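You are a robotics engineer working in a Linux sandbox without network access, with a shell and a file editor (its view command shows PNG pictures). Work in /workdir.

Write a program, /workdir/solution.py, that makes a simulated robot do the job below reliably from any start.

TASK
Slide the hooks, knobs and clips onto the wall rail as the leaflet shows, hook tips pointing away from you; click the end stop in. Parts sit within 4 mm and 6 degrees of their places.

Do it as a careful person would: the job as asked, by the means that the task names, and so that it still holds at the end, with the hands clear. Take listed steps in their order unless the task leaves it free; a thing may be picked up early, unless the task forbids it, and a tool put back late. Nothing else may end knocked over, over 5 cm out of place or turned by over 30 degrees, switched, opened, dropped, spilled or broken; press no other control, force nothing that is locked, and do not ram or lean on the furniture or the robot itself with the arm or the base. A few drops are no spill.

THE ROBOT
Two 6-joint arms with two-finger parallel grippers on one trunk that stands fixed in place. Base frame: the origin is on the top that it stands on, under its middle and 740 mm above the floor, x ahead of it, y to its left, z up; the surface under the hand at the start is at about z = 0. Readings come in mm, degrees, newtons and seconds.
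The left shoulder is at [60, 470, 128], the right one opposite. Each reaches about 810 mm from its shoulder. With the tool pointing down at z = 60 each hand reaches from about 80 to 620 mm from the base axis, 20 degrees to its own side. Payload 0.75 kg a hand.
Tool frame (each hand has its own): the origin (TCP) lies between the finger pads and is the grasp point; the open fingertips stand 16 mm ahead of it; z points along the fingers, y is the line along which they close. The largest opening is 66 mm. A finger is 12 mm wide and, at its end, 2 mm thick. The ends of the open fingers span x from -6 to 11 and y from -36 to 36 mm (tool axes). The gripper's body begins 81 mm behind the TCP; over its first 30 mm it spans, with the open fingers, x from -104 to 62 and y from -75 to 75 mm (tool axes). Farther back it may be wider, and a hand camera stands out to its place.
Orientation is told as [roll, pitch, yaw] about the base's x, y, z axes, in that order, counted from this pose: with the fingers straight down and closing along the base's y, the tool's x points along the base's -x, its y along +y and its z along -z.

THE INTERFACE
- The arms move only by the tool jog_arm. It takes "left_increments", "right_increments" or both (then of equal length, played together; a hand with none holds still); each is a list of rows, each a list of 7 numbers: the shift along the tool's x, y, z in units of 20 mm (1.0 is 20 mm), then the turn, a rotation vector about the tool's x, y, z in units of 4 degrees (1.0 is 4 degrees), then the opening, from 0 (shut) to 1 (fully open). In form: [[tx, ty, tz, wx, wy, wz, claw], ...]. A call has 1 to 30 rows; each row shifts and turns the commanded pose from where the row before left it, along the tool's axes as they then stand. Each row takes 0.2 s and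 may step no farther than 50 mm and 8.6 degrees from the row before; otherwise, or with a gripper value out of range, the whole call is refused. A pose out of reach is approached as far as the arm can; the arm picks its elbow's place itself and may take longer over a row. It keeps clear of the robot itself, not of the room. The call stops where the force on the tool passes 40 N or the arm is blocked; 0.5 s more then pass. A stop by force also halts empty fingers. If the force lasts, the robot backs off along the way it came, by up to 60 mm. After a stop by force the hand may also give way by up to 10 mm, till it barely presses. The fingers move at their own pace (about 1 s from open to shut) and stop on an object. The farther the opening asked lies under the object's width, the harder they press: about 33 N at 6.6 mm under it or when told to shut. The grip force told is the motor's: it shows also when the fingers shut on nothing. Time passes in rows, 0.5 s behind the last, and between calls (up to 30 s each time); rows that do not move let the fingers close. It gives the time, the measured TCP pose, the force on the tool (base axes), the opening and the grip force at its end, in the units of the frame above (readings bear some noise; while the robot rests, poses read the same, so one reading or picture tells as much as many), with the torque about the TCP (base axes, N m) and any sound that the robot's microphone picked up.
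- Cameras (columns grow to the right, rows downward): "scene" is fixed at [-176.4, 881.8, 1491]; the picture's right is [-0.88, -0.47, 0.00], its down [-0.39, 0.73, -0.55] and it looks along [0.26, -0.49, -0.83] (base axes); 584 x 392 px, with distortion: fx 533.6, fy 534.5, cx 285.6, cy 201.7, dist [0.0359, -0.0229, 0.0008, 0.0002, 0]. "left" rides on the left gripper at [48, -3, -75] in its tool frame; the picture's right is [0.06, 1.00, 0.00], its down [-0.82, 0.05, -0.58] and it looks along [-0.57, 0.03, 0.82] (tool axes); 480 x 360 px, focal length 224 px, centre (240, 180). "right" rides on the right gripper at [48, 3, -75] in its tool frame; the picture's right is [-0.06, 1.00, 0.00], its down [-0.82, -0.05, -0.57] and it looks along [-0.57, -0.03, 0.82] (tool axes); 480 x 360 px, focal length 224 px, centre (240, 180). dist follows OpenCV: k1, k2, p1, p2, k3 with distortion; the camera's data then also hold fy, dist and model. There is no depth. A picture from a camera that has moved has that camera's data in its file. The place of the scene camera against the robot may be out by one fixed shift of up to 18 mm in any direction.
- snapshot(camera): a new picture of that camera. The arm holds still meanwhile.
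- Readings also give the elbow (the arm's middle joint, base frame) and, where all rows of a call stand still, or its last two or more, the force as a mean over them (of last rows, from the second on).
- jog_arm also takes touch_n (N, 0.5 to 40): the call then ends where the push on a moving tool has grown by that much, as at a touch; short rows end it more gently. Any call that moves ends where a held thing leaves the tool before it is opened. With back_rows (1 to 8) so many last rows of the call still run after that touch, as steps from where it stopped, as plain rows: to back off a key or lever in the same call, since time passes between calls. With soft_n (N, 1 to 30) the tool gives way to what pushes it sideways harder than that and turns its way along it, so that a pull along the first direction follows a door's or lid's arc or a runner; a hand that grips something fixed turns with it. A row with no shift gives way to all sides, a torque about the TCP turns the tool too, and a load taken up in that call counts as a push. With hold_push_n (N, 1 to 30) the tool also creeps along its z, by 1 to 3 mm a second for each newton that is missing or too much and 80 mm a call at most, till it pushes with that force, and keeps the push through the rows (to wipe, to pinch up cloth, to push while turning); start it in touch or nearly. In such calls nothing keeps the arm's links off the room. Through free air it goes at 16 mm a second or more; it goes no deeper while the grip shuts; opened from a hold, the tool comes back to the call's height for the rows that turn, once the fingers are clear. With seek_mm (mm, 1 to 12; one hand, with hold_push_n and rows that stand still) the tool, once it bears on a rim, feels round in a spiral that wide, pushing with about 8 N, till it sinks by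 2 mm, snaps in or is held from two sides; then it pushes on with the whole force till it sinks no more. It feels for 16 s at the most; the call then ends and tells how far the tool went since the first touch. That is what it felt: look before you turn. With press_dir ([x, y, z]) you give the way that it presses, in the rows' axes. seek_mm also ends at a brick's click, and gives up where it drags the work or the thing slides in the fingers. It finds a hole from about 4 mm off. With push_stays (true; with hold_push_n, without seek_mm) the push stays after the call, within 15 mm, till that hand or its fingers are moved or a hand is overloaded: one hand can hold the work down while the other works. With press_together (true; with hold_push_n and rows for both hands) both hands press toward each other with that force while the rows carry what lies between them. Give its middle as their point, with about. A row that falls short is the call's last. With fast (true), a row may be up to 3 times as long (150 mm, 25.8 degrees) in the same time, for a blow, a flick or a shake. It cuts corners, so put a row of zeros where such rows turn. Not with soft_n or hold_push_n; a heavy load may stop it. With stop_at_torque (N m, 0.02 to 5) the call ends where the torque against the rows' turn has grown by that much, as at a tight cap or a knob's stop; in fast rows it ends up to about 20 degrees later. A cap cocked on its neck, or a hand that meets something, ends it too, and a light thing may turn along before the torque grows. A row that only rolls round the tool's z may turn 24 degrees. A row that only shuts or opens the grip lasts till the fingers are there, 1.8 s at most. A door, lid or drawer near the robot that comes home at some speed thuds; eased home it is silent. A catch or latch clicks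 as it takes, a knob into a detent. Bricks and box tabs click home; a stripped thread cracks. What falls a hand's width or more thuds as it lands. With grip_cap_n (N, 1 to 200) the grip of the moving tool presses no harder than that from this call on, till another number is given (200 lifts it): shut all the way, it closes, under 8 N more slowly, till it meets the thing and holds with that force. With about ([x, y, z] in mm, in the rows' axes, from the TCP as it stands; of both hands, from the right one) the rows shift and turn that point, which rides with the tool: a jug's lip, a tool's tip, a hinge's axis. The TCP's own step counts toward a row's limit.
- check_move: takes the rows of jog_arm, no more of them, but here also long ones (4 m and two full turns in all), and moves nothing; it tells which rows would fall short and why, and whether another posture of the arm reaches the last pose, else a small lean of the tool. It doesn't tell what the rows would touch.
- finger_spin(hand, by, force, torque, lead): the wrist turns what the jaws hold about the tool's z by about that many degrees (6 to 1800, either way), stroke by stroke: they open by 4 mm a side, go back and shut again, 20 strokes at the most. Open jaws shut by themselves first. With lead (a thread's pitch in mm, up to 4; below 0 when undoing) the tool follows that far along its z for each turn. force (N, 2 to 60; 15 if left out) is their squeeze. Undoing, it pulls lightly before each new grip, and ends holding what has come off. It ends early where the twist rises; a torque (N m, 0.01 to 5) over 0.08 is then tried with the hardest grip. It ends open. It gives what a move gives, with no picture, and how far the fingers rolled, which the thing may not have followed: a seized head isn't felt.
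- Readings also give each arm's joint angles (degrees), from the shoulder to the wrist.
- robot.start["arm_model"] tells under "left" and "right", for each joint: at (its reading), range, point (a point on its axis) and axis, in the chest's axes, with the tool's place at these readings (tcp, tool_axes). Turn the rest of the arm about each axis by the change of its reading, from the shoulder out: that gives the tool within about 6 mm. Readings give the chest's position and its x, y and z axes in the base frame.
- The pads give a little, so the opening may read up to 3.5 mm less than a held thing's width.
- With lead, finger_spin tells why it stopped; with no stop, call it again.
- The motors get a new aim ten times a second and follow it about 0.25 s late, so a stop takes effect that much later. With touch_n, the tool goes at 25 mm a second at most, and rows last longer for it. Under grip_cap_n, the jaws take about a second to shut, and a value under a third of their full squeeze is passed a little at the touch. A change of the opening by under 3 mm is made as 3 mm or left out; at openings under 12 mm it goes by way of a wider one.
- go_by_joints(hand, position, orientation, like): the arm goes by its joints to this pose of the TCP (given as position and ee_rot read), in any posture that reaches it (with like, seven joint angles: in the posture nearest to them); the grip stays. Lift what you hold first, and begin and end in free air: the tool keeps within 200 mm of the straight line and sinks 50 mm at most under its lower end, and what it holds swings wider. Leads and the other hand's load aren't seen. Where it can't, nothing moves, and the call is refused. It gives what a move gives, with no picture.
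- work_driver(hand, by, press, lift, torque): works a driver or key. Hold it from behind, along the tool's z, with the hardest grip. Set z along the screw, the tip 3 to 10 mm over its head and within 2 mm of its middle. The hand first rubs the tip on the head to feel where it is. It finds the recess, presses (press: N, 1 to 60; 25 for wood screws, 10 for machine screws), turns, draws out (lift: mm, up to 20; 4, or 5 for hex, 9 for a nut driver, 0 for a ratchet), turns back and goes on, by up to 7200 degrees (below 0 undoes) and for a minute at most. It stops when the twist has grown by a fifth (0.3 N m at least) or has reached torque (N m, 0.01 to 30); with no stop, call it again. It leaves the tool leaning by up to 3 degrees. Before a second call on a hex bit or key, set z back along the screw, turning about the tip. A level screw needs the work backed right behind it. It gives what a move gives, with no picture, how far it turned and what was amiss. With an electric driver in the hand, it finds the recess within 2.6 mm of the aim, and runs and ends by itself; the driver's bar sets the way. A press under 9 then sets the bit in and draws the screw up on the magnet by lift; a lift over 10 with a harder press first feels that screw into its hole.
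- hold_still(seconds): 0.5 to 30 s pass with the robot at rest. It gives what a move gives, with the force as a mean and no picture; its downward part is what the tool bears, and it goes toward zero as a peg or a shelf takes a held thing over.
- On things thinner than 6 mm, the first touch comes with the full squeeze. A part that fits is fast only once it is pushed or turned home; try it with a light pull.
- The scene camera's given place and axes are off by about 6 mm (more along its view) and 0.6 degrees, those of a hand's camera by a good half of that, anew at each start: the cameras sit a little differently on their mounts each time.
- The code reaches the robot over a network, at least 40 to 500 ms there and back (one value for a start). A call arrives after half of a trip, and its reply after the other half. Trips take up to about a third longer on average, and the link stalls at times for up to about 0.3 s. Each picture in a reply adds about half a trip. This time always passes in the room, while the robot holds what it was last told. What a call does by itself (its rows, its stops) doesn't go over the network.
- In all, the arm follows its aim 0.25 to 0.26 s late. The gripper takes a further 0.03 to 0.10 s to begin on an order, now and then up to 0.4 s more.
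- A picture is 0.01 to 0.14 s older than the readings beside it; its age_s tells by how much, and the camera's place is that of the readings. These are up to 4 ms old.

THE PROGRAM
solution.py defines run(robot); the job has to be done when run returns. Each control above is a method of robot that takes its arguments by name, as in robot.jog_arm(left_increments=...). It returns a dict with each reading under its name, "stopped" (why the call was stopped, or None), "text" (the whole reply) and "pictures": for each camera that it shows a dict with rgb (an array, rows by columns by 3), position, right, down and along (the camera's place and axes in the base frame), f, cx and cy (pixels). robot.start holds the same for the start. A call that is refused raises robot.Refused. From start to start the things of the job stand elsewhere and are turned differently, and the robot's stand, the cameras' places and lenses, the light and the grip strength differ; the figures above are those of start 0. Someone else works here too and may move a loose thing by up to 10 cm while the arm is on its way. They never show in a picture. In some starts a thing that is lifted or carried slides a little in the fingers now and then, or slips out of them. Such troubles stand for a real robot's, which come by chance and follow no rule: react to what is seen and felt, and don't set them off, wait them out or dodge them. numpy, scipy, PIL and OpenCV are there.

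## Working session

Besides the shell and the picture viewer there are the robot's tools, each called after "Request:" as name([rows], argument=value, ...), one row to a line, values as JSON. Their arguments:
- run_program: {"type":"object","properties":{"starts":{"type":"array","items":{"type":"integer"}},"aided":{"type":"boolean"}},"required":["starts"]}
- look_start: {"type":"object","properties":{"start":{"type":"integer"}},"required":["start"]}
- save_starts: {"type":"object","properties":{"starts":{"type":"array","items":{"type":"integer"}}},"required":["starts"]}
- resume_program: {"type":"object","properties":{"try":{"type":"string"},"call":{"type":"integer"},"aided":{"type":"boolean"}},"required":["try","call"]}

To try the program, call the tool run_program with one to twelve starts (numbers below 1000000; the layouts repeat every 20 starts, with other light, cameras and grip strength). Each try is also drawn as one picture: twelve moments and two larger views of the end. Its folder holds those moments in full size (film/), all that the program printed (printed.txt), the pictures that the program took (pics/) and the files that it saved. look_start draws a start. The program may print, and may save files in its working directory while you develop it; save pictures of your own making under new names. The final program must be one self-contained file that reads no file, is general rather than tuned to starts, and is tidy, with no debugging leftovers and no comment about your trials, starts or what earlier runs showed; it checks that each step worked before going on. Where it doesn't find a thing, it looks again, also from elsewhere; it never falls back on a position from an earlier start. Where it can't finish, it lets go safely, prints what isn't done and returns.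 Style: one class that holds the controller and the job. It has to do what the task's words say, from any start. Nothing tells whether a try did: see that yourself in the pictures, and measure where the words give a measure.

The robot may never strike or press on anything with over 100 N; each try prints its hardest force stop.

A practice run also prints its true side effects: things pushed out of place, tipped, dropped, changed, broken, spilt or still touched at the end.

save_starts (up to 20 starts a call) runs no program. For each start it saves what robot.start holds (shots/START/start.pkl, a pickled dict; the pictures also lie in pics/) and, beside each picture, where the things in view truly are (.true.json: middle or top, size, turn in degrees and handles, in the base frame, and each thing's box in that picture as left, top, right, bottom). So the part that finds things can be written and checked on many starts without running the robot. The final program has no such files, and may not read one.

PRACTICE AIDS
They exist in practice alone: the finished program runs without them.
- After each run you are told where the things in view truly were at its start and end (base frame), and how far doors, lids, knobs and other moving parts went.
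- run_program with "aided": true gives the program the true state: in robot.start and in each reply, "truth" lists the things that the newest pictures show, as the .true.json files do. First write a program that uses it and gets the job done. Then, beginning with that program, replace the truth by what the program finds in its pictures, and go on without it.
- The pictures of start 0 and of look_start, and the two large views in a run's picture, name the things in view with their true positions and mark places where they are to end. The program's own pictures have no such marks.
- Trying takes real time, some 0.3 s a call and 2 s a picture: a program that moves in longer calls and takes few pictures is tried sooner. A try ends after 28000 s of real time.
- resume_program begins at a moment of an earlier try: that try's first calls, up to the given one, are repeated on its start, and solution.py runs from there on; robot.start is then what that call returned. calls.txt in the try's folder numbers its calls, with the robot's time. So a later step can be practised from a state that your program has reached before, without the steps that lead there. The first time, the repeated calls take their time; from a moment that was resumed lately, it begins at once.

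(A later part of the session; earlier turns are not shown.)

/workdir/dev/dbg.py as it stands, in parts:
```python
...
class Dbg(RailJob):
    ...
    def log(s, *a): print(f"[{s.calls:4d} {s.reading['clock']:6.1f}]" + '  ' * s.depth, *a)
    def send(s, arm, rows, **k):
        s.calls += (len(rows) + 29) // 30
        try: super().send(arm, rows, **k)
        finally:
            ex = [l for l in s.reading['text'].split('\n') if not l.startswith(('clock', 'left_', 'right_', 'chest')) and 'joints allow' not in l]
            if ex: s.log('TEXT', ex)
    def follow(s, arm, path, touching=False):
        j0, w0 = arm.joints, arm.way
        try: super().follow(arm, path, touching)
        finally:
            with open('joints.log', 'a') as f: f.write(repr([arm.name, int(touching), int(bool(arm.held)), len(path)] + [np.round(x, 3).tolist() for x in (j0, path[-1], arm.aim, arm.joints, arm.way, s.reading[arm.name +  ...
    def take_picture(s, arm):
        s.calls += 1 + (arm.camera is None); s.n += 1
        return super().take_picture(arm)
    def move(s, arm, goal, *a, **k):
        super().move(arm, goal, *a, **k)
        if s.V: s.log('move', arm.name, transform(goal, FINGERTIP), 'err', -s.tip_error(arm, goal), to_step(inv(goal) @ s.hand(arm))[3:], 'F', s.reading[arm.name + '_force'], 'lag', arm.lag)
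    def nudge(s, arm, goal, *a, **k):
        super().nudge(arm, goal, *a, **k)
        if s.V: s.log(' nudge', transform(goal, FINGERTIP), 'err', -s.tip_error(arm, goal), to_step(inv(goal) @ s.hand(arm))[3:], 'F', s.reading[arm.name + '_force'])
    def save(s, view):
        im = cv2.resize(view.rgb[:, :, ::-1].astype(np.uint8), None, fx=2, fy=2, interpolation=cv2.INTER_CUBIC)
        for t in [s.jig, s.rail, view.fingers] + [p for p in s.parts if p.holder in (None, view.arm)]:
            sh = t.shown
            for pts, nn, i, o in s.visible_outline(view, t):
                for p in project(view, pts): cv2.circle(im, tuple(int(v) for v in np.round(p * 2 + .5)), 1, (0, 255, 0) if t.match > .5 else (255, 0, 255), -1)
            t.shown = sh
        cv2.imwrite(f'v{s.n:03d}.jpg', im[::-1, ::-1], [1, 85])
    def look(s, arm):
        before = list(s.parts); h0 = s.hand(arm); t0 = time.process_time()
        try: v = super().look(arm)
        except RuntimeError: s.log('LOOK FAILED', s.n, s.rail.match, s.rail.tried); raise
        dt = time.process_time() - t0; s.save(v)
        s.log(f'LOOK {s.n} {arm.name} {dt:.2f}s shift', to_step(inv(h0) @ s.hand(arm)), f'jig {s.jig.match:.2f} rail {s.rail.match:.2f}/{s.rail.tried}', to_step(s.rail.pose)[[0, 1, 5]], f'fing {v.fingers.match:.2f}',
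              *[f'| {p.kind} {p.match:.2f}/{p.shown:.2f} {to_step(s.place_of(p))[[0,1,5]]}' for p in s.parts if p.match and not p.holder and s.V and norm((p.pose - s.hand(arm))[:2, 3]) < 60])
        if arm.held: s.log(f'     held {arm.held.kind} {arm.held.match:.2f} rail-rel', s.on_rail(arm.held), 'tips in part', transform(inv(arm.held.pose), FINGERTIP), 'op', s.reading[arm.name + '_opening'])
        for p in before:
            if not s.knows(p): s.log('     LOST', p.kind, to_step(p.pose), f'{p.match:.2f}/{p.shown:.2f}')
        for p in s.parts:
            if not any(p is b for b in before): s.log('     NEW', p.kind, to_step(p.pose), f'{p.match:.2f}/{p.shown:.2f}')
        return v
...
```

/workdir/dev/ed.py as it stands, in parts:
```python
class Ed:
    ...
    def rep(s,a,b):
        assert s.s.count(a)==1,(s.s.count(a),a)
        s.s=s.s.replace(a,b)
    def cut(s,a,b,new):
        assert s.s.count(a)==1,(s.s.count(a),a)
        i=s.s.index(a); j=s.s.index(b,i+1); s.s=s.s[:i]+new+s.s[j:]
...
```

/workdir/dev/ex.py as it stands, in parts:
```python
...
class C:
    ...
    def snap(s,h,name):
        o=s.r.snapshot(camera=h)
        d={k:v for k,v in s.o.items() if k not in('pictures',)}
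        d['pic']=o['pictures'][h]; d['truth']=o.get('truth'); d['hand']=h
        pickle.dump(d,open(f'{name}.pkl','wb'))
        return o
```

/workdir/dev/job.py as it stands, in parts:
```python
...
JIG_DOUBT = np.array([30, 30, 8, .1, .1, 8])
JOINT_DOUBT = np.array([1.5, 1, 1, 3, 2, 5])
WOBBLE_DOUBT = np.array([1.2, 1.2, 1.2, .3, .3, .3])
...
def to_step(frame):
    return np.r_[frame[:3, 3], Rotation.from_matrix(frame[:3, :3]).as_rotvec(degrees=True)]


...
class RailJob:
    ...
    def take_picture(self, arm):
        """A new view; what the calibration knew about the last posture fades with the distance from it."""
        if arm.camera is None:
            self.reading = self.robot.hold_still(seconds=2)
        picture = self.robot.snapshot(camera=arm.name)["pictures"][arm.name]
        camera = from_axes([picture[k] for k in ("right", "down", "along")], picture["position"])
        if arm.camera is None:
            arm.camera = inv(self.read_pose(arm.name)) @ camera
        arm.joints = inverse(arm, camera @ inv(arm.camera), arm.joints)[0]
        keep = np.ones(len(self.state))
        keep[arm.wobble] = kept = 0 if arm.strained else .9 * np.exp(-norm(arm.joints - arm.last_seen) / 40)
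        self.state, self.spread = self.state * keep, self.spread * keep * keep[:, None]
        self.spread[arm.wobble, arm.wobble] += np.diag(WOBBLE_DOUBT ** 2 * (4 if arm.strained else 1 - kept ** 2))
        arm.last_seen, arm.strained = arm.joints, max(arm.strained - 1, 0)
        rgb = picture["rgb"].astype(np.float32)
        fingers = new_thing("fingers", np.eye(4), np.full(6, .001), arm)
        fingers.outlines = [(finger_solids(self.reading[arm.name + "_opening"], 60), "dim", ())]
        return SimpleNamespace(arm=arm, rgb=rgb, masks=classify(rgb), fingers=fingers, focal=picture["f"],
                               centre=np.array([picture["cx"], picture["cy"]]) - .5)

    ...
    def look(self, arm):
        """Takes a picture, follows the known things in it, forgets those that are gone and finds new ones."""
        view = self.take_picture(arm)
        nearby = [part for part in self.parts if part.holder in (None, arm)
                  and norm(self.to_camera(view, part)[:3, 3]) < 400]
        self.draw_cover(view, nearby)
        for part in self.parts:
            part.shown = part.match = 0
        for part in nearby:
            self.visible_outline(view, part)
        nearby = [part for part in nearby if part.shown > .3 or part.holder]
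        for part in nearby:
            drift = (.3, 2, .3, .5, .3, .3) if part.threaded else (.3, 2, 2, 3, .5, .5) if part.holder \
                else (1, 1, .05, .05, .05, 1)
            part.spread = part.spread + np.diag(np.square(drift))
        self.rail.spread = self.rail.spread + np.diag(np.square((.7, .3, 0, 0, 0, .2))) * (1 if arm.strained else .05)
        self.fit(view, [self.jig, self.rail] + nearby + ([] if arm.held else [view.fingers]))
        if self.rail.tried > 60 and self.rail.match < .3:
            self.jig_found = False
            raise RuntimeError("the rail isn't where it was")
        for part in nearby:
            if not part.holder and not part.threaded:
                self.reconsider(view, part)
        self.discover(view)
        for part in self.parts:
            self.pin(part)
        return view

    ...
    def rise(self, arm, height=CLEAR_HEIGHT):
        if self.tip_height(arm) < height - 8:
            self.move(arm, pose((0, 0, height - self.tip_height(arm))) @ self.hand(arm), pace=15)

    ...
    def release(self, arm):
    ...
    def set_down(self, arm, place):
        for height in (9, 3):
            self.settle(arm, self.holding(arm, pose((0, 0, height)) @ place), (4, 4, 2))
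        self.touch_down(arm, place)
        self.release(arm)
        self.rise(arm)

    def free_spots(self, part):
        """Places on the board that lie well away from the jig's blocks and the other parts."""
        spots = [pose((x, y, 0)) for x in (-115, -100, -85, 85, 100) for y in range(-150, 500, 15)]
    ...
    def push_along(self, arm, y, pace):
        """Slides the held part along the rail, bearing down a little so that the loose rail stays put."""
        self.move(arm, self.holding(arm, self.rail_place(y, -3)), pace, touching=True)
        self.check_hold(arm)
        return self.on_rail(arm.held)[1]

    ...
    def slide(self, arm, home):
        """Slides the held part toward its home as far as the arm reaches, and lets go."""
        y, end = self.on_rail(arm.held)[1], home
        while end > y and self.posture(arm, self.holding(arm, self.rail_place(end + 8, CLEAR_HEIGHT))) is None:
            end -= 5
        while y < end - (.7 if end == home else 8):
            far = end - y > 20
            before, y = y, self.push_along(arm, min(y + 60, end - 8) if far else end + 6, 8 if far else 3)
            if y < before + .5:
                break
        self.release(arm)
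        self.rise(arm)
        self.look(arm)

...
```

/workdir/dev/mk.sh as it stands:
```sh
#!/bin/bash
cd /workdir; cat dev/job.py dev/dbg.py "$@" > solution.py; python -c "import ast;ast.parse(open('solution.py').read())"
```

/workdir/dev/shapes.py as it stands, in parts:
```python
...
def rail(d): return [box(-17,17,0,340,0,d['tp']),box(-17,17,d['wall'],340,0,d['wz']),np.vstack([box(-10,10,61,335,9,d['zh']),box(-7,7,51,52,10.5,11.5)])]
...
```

```bash
cd /workdir; awk '/^\[ 32[9]/,/^\[ 368/' runs/015_start0/printed.txt | cut -c1-230
```

```text
[ 329  348.0]     LOOK 120 left 0.12s shift [-0.2  0.2 -0.2  0.   0.   0.1] jig 0.66 rail 0.99/83 [-0.6  1.1 -0.1] fing 0.00
[ 329  348.0]          held hook 0.61 rail-rel [ -0.  120.6   4.    0.   -0.    0. ] tips in part [0.4 3.1 6.9] op 29.3
[ 329  348.0]   SLIDE left 209.0
[ 330  350.7]     move left [  0.  184.8   7.9] err [ 0.5 -2.5  3.2] [ 0.   0.4 -0.1] F [1.6, -3.3, 0.8] lag [-0.3 -1.   0.   0.6  0.1 -0.3]
[ 331  350.7]     LOOK 121 left 0.13s shift [-0.2  0.3  0.1  0.1 -0.   0.1] jig 0.53 rail 0.94/50 [-0.5  1.1 -0.1] fing 0.00 | knob 0.94/0.98 [ -0.  239.7  -0.1]
[ 331  350.7]          held hook 0.58 rail-rel [ -0.  178.6   4.   -0.    0.   -0. ] tips in part [0.4 2.7 7. ] op 29.3
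[ 332  352.3]     move left [  0.3 204.9   8. ] err [-0.  -1.2  2.8] [-0.1  0.   0.1] F [2.0, -3.3, 0.4] lag [-0.3 -1.   0.   0.6  0.1 -0.3]
[ 333  352.3]     LOOK 122 left 0.16s shift [-0.2 -0.1 -0.5  0.1  0.1 -0.1] jig 0.45 rail 0.94/51 [-0.4  1.1 -0.1] fing 0.00 | knob 0.49/0.74 [ -0.  240.1  -0.1]
[ 333  352.3]          held hook 0.58 rail-rel [ -0.  200.2   4.   -0.   -0.    0. ] tips in part [0.5 2.5 7.3] op 29.3
[ 334  354.6]     move left [  0.4 218.6   8.2] err [-1.5 -7.9  4.7] [0.3 1.1 0.4] F [5.8, -11.9, -0.1] lag [-0.3 -1.   0.   0.6  0.1 -0.3]
[ 335  354.6]     LOOK 123 left 0.17s shift [-0.4 -0.5  1.1 -0.7 -0.3  0.2] jig 0.46 rail 0.93/56 [-1.1  1.1 -0.1] fing 0.00 | hook 0.83/0.61 [ -0.7 273.6  -0.1] | knob 0.60/0.63 [ -0.8 240.8  -0.1]
[ 335  354.6]          held hook 0.64 rail-rel [  0.  207.6   4.    0.   -0.    0. ] tips in part [0.1 2.5 7.8] op 29.3
[ 336  356.3]     move left [ -0.8 218.6   8.7] err [-0.6 -7.3  5.7] [0.6 1.4 0. ] F [4.9, -12.1, -0.7] lag [-0.3 -1.   0.   0.6  0.1 -0.3]
[ 337  356.3]     LOOK 124 left 0.15s shift [-0.1  0.   1.1 -0.  -0.2 -0. ] jig 0.56 rail 0.70/54 [-1.3  1.1 -0.1] fing 0.00 | knob 0.61/0.65 [ -1.  242.3  -0.1]
[ 337  356.3]          held hook 0.64 rail-rel [  0.  208.1   4.   -0.    0.    0. ] tips in part [-0.3  2.1  9.3] op 29.3
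[ 338  357.9]     move left [ -1.3 218.2  10.3] err [-0.4 -7.1  5. ] [ 0.4  1.  -0.1] F [4.4, -10.7, 0.0] lag [-0.3 -1.   0.   0.6  0.1 -0.3]
[ 339  357.9]     LOOK 125 left 0.16s shift [-0.2 -0.3 -0.  -0.1  0.4  0.1] jig 0.45 rail 0.49/55 [-1.   1.1 -0.2] fing 0.00 | knob 0.45/0.71 [ -0.3 244.5  -0.2]
[ 339  357.9]          held hook 0.37 rail-rel [ -0.  210.5   4.    0.   -0.    0. ] tips in part [-1.2 -0.4 11.3] op 29.3
[ 339  357.9]     RELEASE left
[ 342  362.2]     move left [ -1.6 210.9  76. ] err [0.6 0.3 2.8] [ 0.2  0.  -0.4] F [0.5, 0.0, -1.7] lag [-0.3 -0.8  0.3  0.8 -0.3 -0.8]
[ 343  362.2]     LOOK 126 left 0.19s shift [-0.3  0.4 -3.6  1.3  0.3 -0.1] jig 0.62 rail 0.98/42 [-0.5  1.1 -0.1] fing 1.00 | hook 0.85/0.71 [ -0.  273.2  -0.1] | hook 0.94/1.00 [ -0.1 208.3  -0.1] | knob 0.93/0.89 [ -0.1 241.4  
[ 343  362.2] ADVANCE hook
[ 343  362.2] ADVANCE clip
[ 343  362.2]   PICK left clip 
[ 344  364.9]     move left [ 80.2 416.3  81.7] err [-0.1 -1.6  0.5] [-0.1  0.6 -0.2] F [-3.1, 0.7, -1.6] lag [-0.2 -1.   0.4 -0.  -0.2 -0.4]
[ 345  364.9]     LOOK 127 left 0.16s shift [-0.6 -2.2  0.3 -0.   0.1  0. ] jig 1.00 rail 0.00/0 [-0.5  1.1 -0.1] fing 0.96 | clip 0.95/1.00 [ 80.4 416.1  -0.6]
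[ 346  366.3]     move left [ 80.4 416.1  60.7] err [-1.5  0.1  0.4] [0.1 0.2 0.3] F [0.8, 1.0, 1.1] lag [-0.2 -0.5 -0.1 -0.2  0.1  0. ]
[ 347  366.3]     LOOK 128 left 0.16s shift [ 0.1 -0.3  0.4  0.  -0.  -0.1] jig 1.00 rail 0.00/0 [-0.5  1.1 -0.1] fing 0.98 | clip 0.93/1.00 [ 80.5 416.   -0.5]
[ 348  368.0]     move left [ 80.5 416.   25.8] err [-1.4 -0.2  0.8] [ 0.1 -0.  -0.2] F [0.7, 0.3, 1.0] lag [-0.3 -0.2 -0.4 -0.1  0.2 -0.3]
[ 349  368.0]     LOOK 129 left 0.15s shift [-0.1 -0.5  0.3 -0.  -0.  -0. ] jig 1.00 rail 0.00/0 [-0.5  1.1 -0.1] fing 0.89 | clip 0.91/1.00 [ 80.9 416.2  -0.3]
[ 350  369.4]     move left [ 80.8 416.1  10.8] err [ 0.4  0.6 -0.6] [-0.1  0.  -0.2] F [0.4, 0.1, 1.5] lag [-0.2 -0.4 -0.4 -0.1  0.2 -0.5]
[ 351  369.4]     LOOK 130 left 0.15s shift [-0.1 -0.5  0.2 -0.   0.  -0. ] jig 1.00 rail 0.00/0 [-0.5  1.1 -0.1] fing 0.71 | clip 0.89/1.00 [ 80.9 416.3  -0.2]
[ 352  370.7]      nudge [ 80.9 416.2   5.8] err [0.6 0.  0.3] [-0.  -0.   0.5] F [0.4, 0.1, 0.7]
[ 354  372.0]     LOOK 131 left 0.15s shift [ 0.3 -0.  -0.1 -0.   0.  -0. ] jig 1.00 rail 0.00/0 [-0.5  1.1 -0.1] fing 0.00
[ 354  372.0]          held clip 0.73 rail-rel [ 81.  415.   -0.2  -0.    0.   -0.3] tips in part [0.  0.  4.8] op 29.0
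[ 354  372.0]   CARRY left 
[ 355  373.5]     move left [ 81.3 416.   24.8] err [-1.6  0.9  0.8] [ 0.1 -0.  -0. ] F [-0.7, -0.4, -1.5] lag [-0.2 -0.  -0.6  0.1  0.2 -0.2]
[ 356  373.5]     LOOK 132 left 0.13s shift [ 0.1  0.1  0.2 -0.   0.   0. ] jig 1.00 rail 0.00/0 [-0.5  1.1 -0.1] fing 0.00
[ 356  373.5]          held clip 0.74 rail-rel [ 79.4 415.7  20.7   0.   -0.1  -0.2] tips in part [0.  0.1 4.7] op 29.0
[ 357  376.1]     move left [-52.  379.1  24.7] err [ 0.9 -2.1  3.3] [ 0.7  0.3 -0.3] F [2.7, -1.6, -0.5] lag [-0.5 -0.  -0.   0.4  0.1 -0.9]
[ 358  376.1]     LOOK 133 left 0.13s shift [-0.1  1.8  0.1 -0.  -0.2  0.2] jig 0.60 rail 0.82/55 [-0.5  0.1 -0.2] fing 0.00
[ 358  376.1]          held clip 0.68 rail-rel [-53.4 376.8  19.3   0.5  -0.7   0.3] tips in part [0.  0.1 8.6] op 29.0
[ 359  377.4]     move left [-62.  369.7  28.6] err [ 0.1  1.2 -0.6] [ 0.1 -0.3 -0.1] F [1.5, -1.2, -1.1] lag [-0.5 -0.1 -0.1  0.7  0.2 -1.1]
[ 360  377.4]     LOOK 134 left 0.13s shift [-0.4  0.7  0.  -0.2 -0.1 -0. ] jig 0.70 rail 0.82/57 [-0.5  0.1 -0.2] fing 0.00
[ 360  377.4]          held clip 0.76 rail-rel [-63.2 371.   19.1   0.3   0.1   0.2] tips in part [0.  0.  8.9] op 29.0
[ 361  381.4]     move left [-100.   105.    28.9] err [ 0.2  1.7 -2.3] [ 0.  -0.7 -0. ] F [-1.3, 3.4, 0.0] lag [-0.3 -0.9  0.1  0.7 -0.4 -0.6]
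Trying again: the clip isn't gripped across its base
[ 361  381.4] LET_GO left
[ 361  381.4]   RELEASE left
[ 364  385.2]   move left [-99.2 105.2  76. ] err [ 0.3  0.2 -2.5] [-0.  -0.2  0.2] F [0.0, -0.7, -1.8] lag [-0.3 -1.  -0.1  0.7 -0.2 -0.4]
[ 365  385.2]   LOOK 135 left 0.14s shift [ 0.3  1.6 -0.2  0.4 -0.1 -0.1] jig 0.85 rail 0.81/81 [ 0.2  0.1 -0.1] fing 1.00 | clip 0.89/1.00 [-100.6  106.2    0. ]
[ 365  385.2] LET_GO right
[ 365  385.2] ADVANCE clip
[ 365  385.2]   PICK right clip 
[ 365  385.2]     PARK left
[ 366  388.6]       move left [-36.  461.5 198.9] err [-4.8 -0.5  1.9] [0.8 0.5 0.3] F [0.0, -0.2, -1.5] lag [-0.5  0.8 -1.   0.2  0.5 -0.4]
[ 367  391.8]     move right [-100.6  108.7   82. ] err [-0.  -3.3  2.7] [ 0.2  0.6 -0.2] F [-2.9, -4.4, -0.7] lag [ 0.   0.4 -0.6  0.5 -0.5  0.1]
[ 368  391.8]     LOOK 136 right 0.17s shift [-0.7 -0.1  0.4 -0.1 -0.1 -0.2] jig 0.81 rail 0.96/140 [ 0.2  0.1 -0.2] fing 0.99 | clip 0.89/1.00 [-100.6  106.4    0.2]
```

View /workdir/runs/015_start0/film.png

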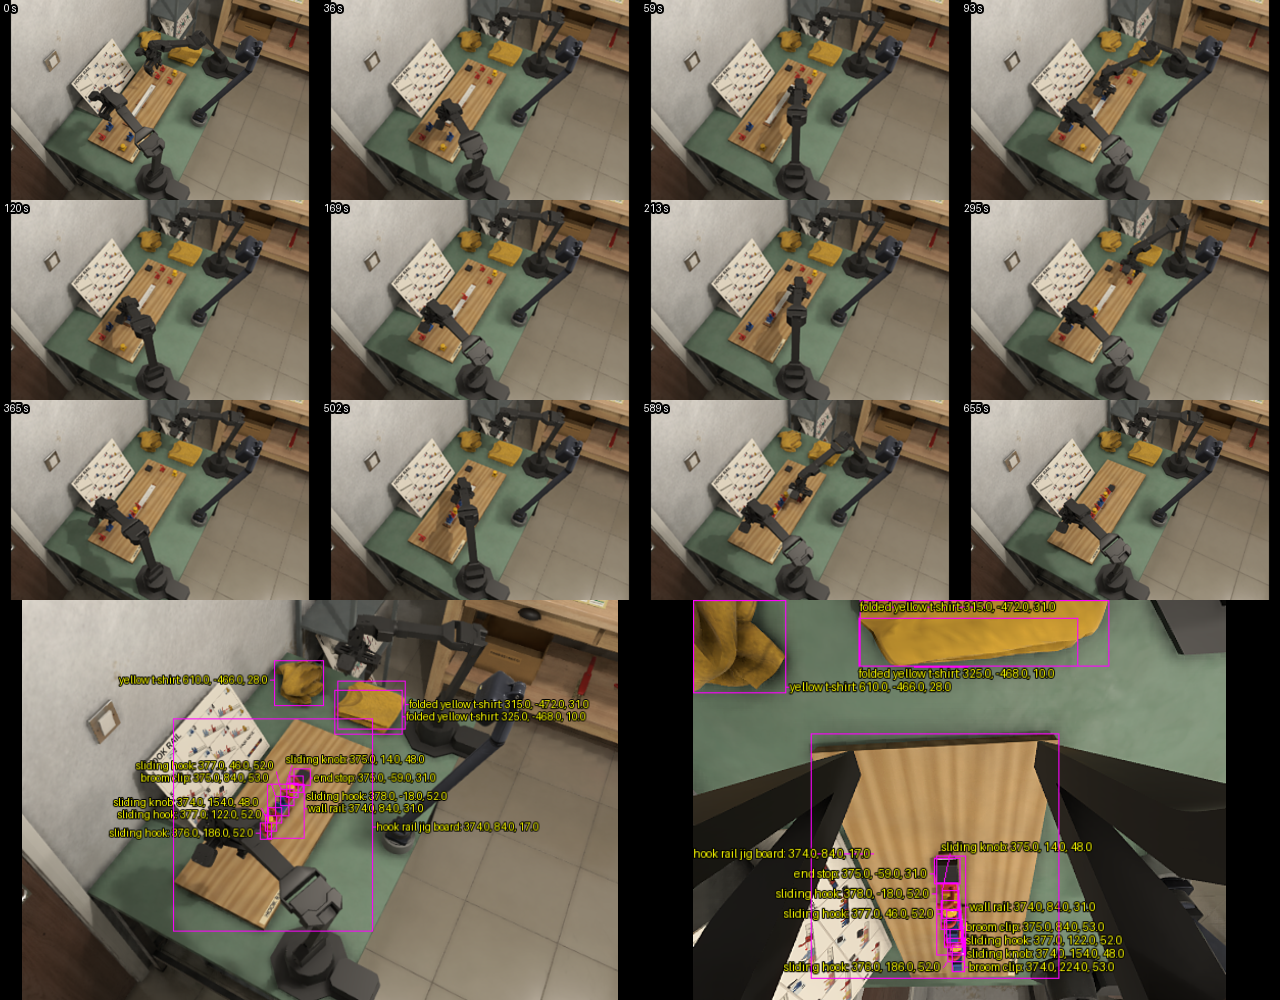

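```bash
cd /workdir; sed -n 355,366p runs/015_start0/calls.txt | cut -c1-400; grep -n "held" runs/015_start0/printed.txt | awk '{print}' | cut -c1-150 | grep -v "  4\.  " | sed -n 1,140p | cut -d: -f2-
```

```text
355 373.5 s jog_arm
356 373.6 s snapshot
357 376.1 s jog_arm
358 376.3 s snapshot
359 377.4 s jog_arm
360 377.5 s snapshot
361 381.4 s jog_arm
362 382.3 s jog_arm
363 383.8 s jog_arm
364 385.2 s jog_arm
365 385.4 s snapshot
366 388.6 s jog_arm
[  39   46.1]          held clip 0.74 rail-rel [-65.2 415.7   0.    0.3  -0.3  -0. ] tips in part [-0.1 -0.9  5.5] op 29.0
[  41   47.6]          held clip 0.73 rail-rel [-62.8 415.5  20.9  -0.5  -0.6   0. ] tips in part [-0.1 -0.8  5.5] op 29.0
[  44   53.1]          held clip 0.69 rail-rel [-101.5  103.1   16.6    0.8   -0.4   -0.3] tips in part [-0.1 -0.8  5.4] op 29.0
[  65   75.4]          held clip 0.80 rail-rel [-99.9 105.3   0.    0.4   0.3   0.4] tips in part [0.  2.3 4.5] op 29.3
[  67   76.8]            held clip 0.80 rail-rel [-98.  106.5  21.6   0.1  -0.2   0.6] tips in part [-0.   2.3  4.5] op 29.3
[  69   78.6]            held clip 0.81 rail-rel [-53.6  61.7  16.4   0.9   0.4  -0.4] tips in part [-0.1  2.3  6.9] op 29.0
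[  71   80.4]            held clip 0.81 rail-rel [ 1.  24.  21.   0.2  0.2  0.1] tips in part [-0.   2.3  7. ] op 29.0
[  73   81.8]            held clip 0.82 rail-rel [ 1.  23.1 12.4 -0.2  0.1 -0. ] tips in part [-0.1  2.3  7. ] op 29.0
[  75   83.1]            held clip 0.79 rail-rel [-0.5 25.6  7.3 -0.  -0.  -0. ] tips in part [-0.   2.3  7. ] op 29.0
[  78   85.7]          held clip 0.77 rail-rel [ 0.8 38.1  4.3  0.5 -0.3  0.5] tips in part [-0.   2.3  6.9] op 29.0
[  80   87.5]          held clip 0.78 rail-rel [ 0.6 55.   4.3  0.2 -0.4  0.2] tips in part [-0.   2.3  6.9] op 29.0
[ 125  137.4]          held hook 0.79 rail-rel [  9.5 -75.6  -0.3   0.3  -0.3  -0.4] tips in part [-0.1  1.3  6.8] op 29.3
[ 128  140.7]            held hook 0.85 rail-rel [ 10.7 -77.6  22.   -0.3  -0.3  -0.5] tips in part [-0.1  1.2  6.8] op 29.3
[ 130  143.1]            held hook 0.83 rail-rel [-0.8 28.8 18.  -0.3  0.3  0.1] tips in part [-0.   1.3  6.8] op 29.3
[ 132  144.3]            held hook 0.82 rail-rel [-0.3 31.2 13.4 -0.1  0.3  0.1] tips in part [-0.   1.3  6.8] op 29.3
[ 140  150.8]            held hook 0.81 rail-rel [-0.8 31.2  8.3  0.1 -0.5 -0.2] tips in part [-0.   1.3  6.8] op 29.3
[ 143  153.5]          held hook 0.80 rail-rel [-0.5 44.8  4.3 -0.1 -0.2 -0.3] tips in part [-0.   1.3  6.8] op 29.3
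[ 145  155.4]          held hook 0.84 rail-rel [-0.4 57.5  4.2  0.   0.1 -0.3] tips in part [-0.   1.4  6.8] op 29.3
[ 193  206.2]          held knob 0.68 rail-rel [-64.2 490.4   0.4   1.4   0.1  -0.2] tips in part [-0.1 -0.4  6. ] op 29.0
[ 195  207.7]          held knob 0.78 rail-rel [-64.8 490.2  24.   -0.5  -0.4   0.1] tips in part [-0.1 -0.4  6.2] op 29.0
[ 198  214.0]          held knob 0.83 rail-rel [-100.7  102.8   18.2    0.3   -0.3   -0.1] tips in part [-0.1 -0.3  5.9] op 29.0
[ 219  236.1]          held knob 0.69 rail-rel [-99.5 106.5  -0.3   1.    0.7  -0.1] tips in part [0.3 3.4 7.2] op 29.0
[ 221  237.5]            held knob 0.74 rail-rel [-98.7 106.8  18.2  -0.3  -0.3   0. ] tips in part [0.2 3.6 7.1] op 29.0
[ 223  240.0]            held knob 0.76 rail-rel [-1.  30.  22.8  0.3  0.1 -0.2] tips in part [0.2 3.5 7.1] op 29.0
[ 225  241.4]            held knob 0.73 rail-rel [ 1.9 33.1 14.9  0.4 -0.2 -0.1] tips in part [0.1 3.5 7.1] op 29.0
[ 230  245.3]            held knob 0.65 rail-rel [ 0.3 29.8  5.9 -0.  -0.1  0.3] tips in part [0.2 3.4 7.1] op 29.0
[ 233  248.3]          held knob 0.64 rail-rel [ 0.3 44.   4.1  0.2 -0.1 -0.3] tips in part [0.1 3.5 7.1] op 29.0
[ 281  300.6]          held hook 0.82 rail-rel [-86.  -74.2  -0.5   0.6   0.2  -0. ] tips in part [-0.   2.7  5. ] op 29.3
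[ 283  302.0]            held hook 0.85 rail-rel [-86.  -74.1  23.5   0.   -0.4   0.1] tips in part [-0.1  2.6  5.1] op 29.3
[ 285  304.7]            held hook 0.83 rail-rel [-2.2 27.7 17.  -0.2  0.3  0.9] tips in part [-0.   2.7  5. ] op 29.3
[ 288  307.0]            held hook 0.82 rail-rel [-0.7 30.8 13.2 -0.4  0.1 -0.5] tips in part [0.  2.7 5. ] op 29.3
[ 297  314.6]            held hook 0.85 rail-rel [ 0.  31.5  4.8 -0.4 -0.3  0.2] tips in part [-0.   2.7  5. ] op 29.0
[ 302  318.5]            held hook 0.84 rail-rel [ 0.4 32.7  6.4  0.  -0.5  0.3] tips in part [-0.1  2.7  5.1] op 29.0
[ 305  321.1]          held hook 0.84 rail-rel [ 0.8 43.   4.3 -0.3  0.1  0.4] tips in part [-0.   2.7  5. ] op 29.0
[ 307  323.2]          held hook 0.81 rail-rel [-0.1 56.8  4.2 -0.3  0.2 -0.2] tips in part [-0.1  2.7  5.1] op 29.0
[ 354  372.0]          held clip 0.73 rail-rel [ 81.  415.   -0.2  -0.    0.   -0.3] tips in part [0.  0.  4.8] op 29.0
[ 356  373.5]          held clip 0.74 rail-rel [ 79.4 415.7  20.7   0.   -0.1  -0.2] tips in part [0.  0.1 4.7] op 29.0
[ 358  376.1]          held clip 0.68 rail-rel [-53.4 376.8  19.3   0.5  -0.7   0.3] tips in part [0.  0.1 8.6] op 29.0
[ 360  377.4]          held clip 0.76 rail-rel [-63.2 371.   19.1   0.3   0.1   0.2] tips in part [0.  0.  8.9] op 29.0
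[ 379  400.7]          held clip 0.77 rail-rel [-99.1 107.   -0.1   0.5   0.3  -0.1] tips in part [0.2 4.1 7.3] op 29.0
[ 381  402.4]            held clip 0.82 rail-rel [-97.3 105.6  19.9  -0.4  -0.1   0.1] tips in part [0.  4.1 7.3] op 29.0
[ 383  404.2]            held clip 0.80 rail-rel [-54.   62.8  21.5   0.4  -0.   -0.7] tips in part [-0.   4.1  7.3] op 29.0
[ 385  406.1]            held clip 0.81 rail-rel [ 0.1 21.9 17.9  0.3  0.3  0.2] tips in part [-0.   4.1  7.3] op 29.0
[ 387  407.3]            held clip 0.83 rail-rel [ 1.1 24.4 14.4 -0.2 -0.2  0.2] tips in part [-0.1  4.1  7.3] op 29.0
[ 389  408.8]            held clip 0.80 rail-rel [ 0.2 24.6  7.4 -0.  -0.4 -0. ] tips in part [-0.1  4.1  7.3] op 29.0
[ 392  411.5]          held clip 0.81 rail-rel [-0.3 38.5  4.5 -0.  -0.2 -0. ] tips in part [-0.1  4.2  7.2] op 29.0
[ 394  413.4]          held clip 0.79 rail-rel [ 0.6 55.   4.5 -0.2  0.2  0.1] tips in part [-0.1  4.2  7.2] op 29.0
[ 436  459.6]          held hook 0.83 rail-rel [  10.4 -150.6   -0.4    0.3   -0.1    0.1] tips in part [-0.   3.2  3.9] op 29.3
[ 438  461.0]            held hook 0.84 rail-rel [   9.7 -150.9   23.8    0.2   -0.4    0.1] tips in part [-0.1  3.1  3.9] op 29.3
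[ 440  464.3]            held hook 0.85 rail-rel [-0.6 28.4 18.6 -0.6  0.1 -0. ] tips in part [-0.   3.2  4. ] op 29.3
[ 442  465.5]            held hook 0.83 rail-rel [ 0.9 32.4 14.7  0.4 -0.2  0.2] tips in part [-0.1  3.2  3.9] op 29.3
[ 444  466.7]            held hook 0.83 rail-rel [-0.6 32.2  6.8  0.3  0.2 -0. ] tips in part [-0.   3.3  3.8] op 29.3
[ 447  469.5]          held hook 0.85 rail-rel [ 0.6 44.7  4.2 -0.1 -0.5 -0.3] tips in part [-0.1  3.3  3.9] op 29.3
[ 449  471.4]          held hook 0.83 rail-rel [-0.3 58.9  4.1  0.  -0.3 -0.3] tips in part [-0.1  3.3  3.9] op 29.3
[ 492  518.8]          held knob 0.69 rail-rel [ -86.9 -149.4   -0.9    0.7   -0.2   -0.5] tips in part [-0.1  1.4  4.7] op 29.3
[ 494  520.3]            held knob 0.71 rail-rel [ -85.6 -148.4   23.     0.3   -0.2   -0.9] tips in part [-0.   1.4  4.6] op 29.3
[ 496  523.8]            held knob 0.68 rail-rel [-0.7 29.2 17.1 -0.3 -0.   0.2] tips in part [0.1 1.6 4.4] op 29.3
[ 498  525.1]            held knob 0.71 rail-rel [ 0.8 30.7 15.5 -0.  -0.3  0.1] tips in part [-0.1  1.5  4.6] op 29.3
[ 500  526.4]            held knob 0.60 rail-rel [-1.  32.3  5.7  0.5  0.2 -0. ] tips in part [0.1 1.4 4.6] op 29.3
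[ 503  529.2]          held knob 0.68 rail-rel [ 0.4 44.3  4.2 -0.4  0.  -0.1] tips in part [0.  1.4 4.6] op 29.3
[ 505  531.0]          held knob 0.63 rail-rel [ 0.1 58.   4.2 -0.3  0.  -0.2] tips in part [0.  1.4 4.5] op 29.3
[ 527  551.4]          held hook 0.78 rail-rel [ 80.9 489.1  -0.1  -0.2  -0.2   0.1] tips in part [-0.1 -0.8  6.5] op 29.0
[ 530  555.9]          held hook 0.81 rail-rel [ 79.2 490.6  20.9   0.1   0.1  -0.2] tips in part [-0.  -0.8  6.6] op 29.0
[ 532  559.1]          held hook 0.80 rail-rel [-63.2 360.7  23.   -0.3  -0.5  -0.1] tips in part [-0.1 -0.8  6.6] op 29.0
[ 535  564.0]          held hook 0.81 rail-rel [-102.3  103.4   19.     0.3    0.3    0.2] tips in part [-0.1 -0.7  6.5] op 29.0
[ 556  586.7]          held hook 0.80 rail-rel [-98.3  97.8  -0.5   0.5   0.5   0.5] tips in part [0.2 5.1 7.6] op 29.0
[ 559  589.0]            held hook 0.85 rail-rel [-98.7  97.4  19.3  -0.6   0.    0.3] tips in part [0.  5.  7.7] op 29.0
[ 561  590.9]            held hook 0.84 rail-rel [-62.9  56.9  22.6   0.4  -0.2  -0. ] tips in part [0.  5.  7.7] op 29.0
[ 563  592.8]            held hook 0.81 rail-rel [-1.1 26.4 21.5  0.1 -0.1 -0. ] tips in part [0.  5.  7.7] op 29.0
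[ 565  594.3]            held hook 0.81 rail-rel [ 1.2 32.8 15.6  0.2 -0.1 -0.2] tips in part [-0.   5.1  7.7] op 29.0
[ 567  595.6]            held hook 0.81 rail-rel [-0.8 30.4  6.4  0.  -0.  -0.2] tips in part [0.  5.1 7.7] op 29.0
[ 589  617.4]          held stop 0.97 rail-rel [ 101.6 -112.8   -0.6    1.4   -0.1   -0.4] tips in part [ 0.  -0.7  6. ] op 38.9
[ 591  618.8]          held stop 1.00 rail-rel [ 101.1 -113.3   21.    -0.6    0.2   -0.6] tips in part [ 0.1 -0.6  5.8] op 38.9
[ 593  621.7]          held stop 0.97 rail-rel [-2.7 13.1 18.3  0.3 -0.  -0.3] tips in part [ 0.1 -0.7  5.8] op 38.9
[ 595  623.1]            held stop 0.96 rail-rel [-0.9 22.7 14.9 -0.5 -0.1  0.1] tips in part [ 0.1 -0.6  5.9] op 38.9
[ 597  624.4]            held stop 0.93 rail-rel [-0.3 23.   6.1  0.2 -0.4 -0. ] tips in part [ 0.1 -0.7  5.9] op 38.9
[ 600  626.9]          held stop 0.90 rail-rel [ 0.6 26.6  3.8  0.3  0.3  0.2] tips in part [ 0.1 -0.8  5.9] op 38.9
[ 602  628.3]          held stop 0.81 rail-rel [-0.1 26.5  1.3 -0.4 -0.1 -0. ] tips in part [ 0.1 -0.8  6.1] op 38.9
```

```bash
cd /workdir; cat dev/ed.py; python - <<'E'
import json,glob
f=sorted(glob.glob('shots/0/pics/*.true.json'))[0]
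print(open(f).read()[:900])
E
```

```text
class Ed:
    def __init__(s,f='/workdir/dev/job.py'): s.f=f; s.s=open(f).read()
    def rep(s,a,b):
        assert s.s.count(a)==1,(s.s.count(a),a)
        s.s=s.s.replace(a,b)
    def cut(s,a,b,new):
        assert s.s.count(a)==1,(s.s.count(a),a)
        i=s.s.index(a); j=s.s.index(b,i+1); s.s=s.s[:i]+new+s.s[j:]
    def save(s): open(s.f,'w').write(s.s)
{"time_s": 0.0, "things": [{"name": "broom clip", "centre": [455.0, 320.0, 48.0], "size": [44.0, 30.0, 54.0], "yaw": -90.0, "tilt": 0, "foot_top_z": [21.0, 75.0], "box": [205, 116, 234, 147]}, {"name": "sliding hook", "centre": [292.0, -170.0, 47.0], "size": [32.0, 34.0, 53.0], "yaw": -90.0, "tilt": 0, "foot_top_z": [21.0, 74.0]}, {"name": "sliding knob", "centre": [310.0, 395.0, 43.0], "size": [32.0, 30.0, 44.0], "yaw": -90.0, "tilt": 0, "foot_top_z": [21.0, 65.0], "box": [270, 2, 302, 35]}, {"name": "sliding hook", "centre": [387.0, -245.0, 47.0], "size": [32.0, 34.0, 53.0], "yaw": -90.0, "tilt": 0, "foot_top_z": [21.0, 74.0]}, {"name": "broom clip", "centre": [310.0, 320.0, 48.0], "size": [44.0, 30.0, 54.0], "yaw": -90.0, "tilt": 0, "foot_top_z": [21.0, 75.0], "box": [205, 0, 243, 29]}, {"name": "sliding hook", "centre": [387.0, -170.0, 47.0], "size": [32.0, 34.0, 53.0], "yaw": -90.0,
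```

```bash
cd /workdir; cp dev/job.py dev/job_v1.py; python - <<'E'
import sys; sys.path.insert(0,'dev')
from ed import Ed
e=Ed()
e.rep('''        arm.last_seen, arm.strained = arm.joints, max(arm.strained - 1, 0)
''','''        self.spread[:6, :6] += np.diag(JIG_CREEP ** 2) * (1 if arm.strained else .02)
        arm.last_seen, arm.strained = arm.joints, max(arm.strained - 1, 0)
''')
e.rep('''JOINT_DOUBT = np''','''JIG_CREEP = np.array([.4, .8, 0, 0, 0, .06])
JOINT_DOUBT = np''')
e.cut('''        while y < end - (.7 if end == home else 8):''','''        self.release(arm)
        self.rise(arm)
        self.look(arm)

    def seat_stop''','''        while y < end - 20:
            before, y = y, self.push_along(arm, min(y + 60, end - 8), 8)
            if y < before + 1:
                break
        for beyond in (2.5, 4.5, 7) * (end == home):
            if y < home - 1.4:
                y = self.push_along(arm, min(home, y + 20) + beyond, 3)
''')
e.rep('''        if self.rail.tried > 60 and self.rail.match < .3:
''','''        if self.rail.tried > 60 and self.rail.match < .3 and not any(
                part.threaded and not part.holder and part.match > .6 for part in nearby):
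''')
e.save()
e=Ed('/workdir/dev/dbg.py')
e.rep('''            if ex: s.log('TEXT', ex)
''','''            if ex: s.log('TEXT', ex)
            s.note_truth(s.reading)
    last_truth = None
    def note_truth(s, r):
        t = r.get('truth')
        if not t: return
        if isinstance(t, dict): t = t.get('things', [])
        if s.last_truth is None: s.last_truth = []
        for x in t:
            if 'shirt' in x['name']: continue
            key = (x['name'], *[round(c) for c in x.get('centre', x.get('top', []))], round(x.get('yaw', 0)), round(x.get('tilt', 0)))
            if not any(k[0] == key[0] and np.abs(np.subtract(k[1:], key[1:])).max() < 1.5 for k in s.last_truth):
                s.last_truth.append(key); s.log('   TRUE', key)
    def feels_grip(s, arm):
        r = super().feels_grip(arm)
        if not r: s.log('NO GRIP opening', s.reading[arm.name + '_opening'])
        return r
''')
e.rep('''        return super().take_picture(arm)
''','''        snap = s.robot.snapshot
        def wrapped(**k):
            r = snap(**k); s.note_truth(r); return r
        real = s.robot
        s.robot = SimpleNamespace(snapshot=wrapped, hold_still=real.hold_still)
        try: return super().take_picture(arm)
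        finally: s.robot = real
''')
e.rep('''to_step(s.rail.pose)[[0, 1, 5]], f'fing''','''to_step(s.rail.pose)[[0, 1, 5]], 'J', s.state[[0, 1, 5]], f'fing''')
e.save()
E
dev/mk.sh
```

```text
(no output)
```

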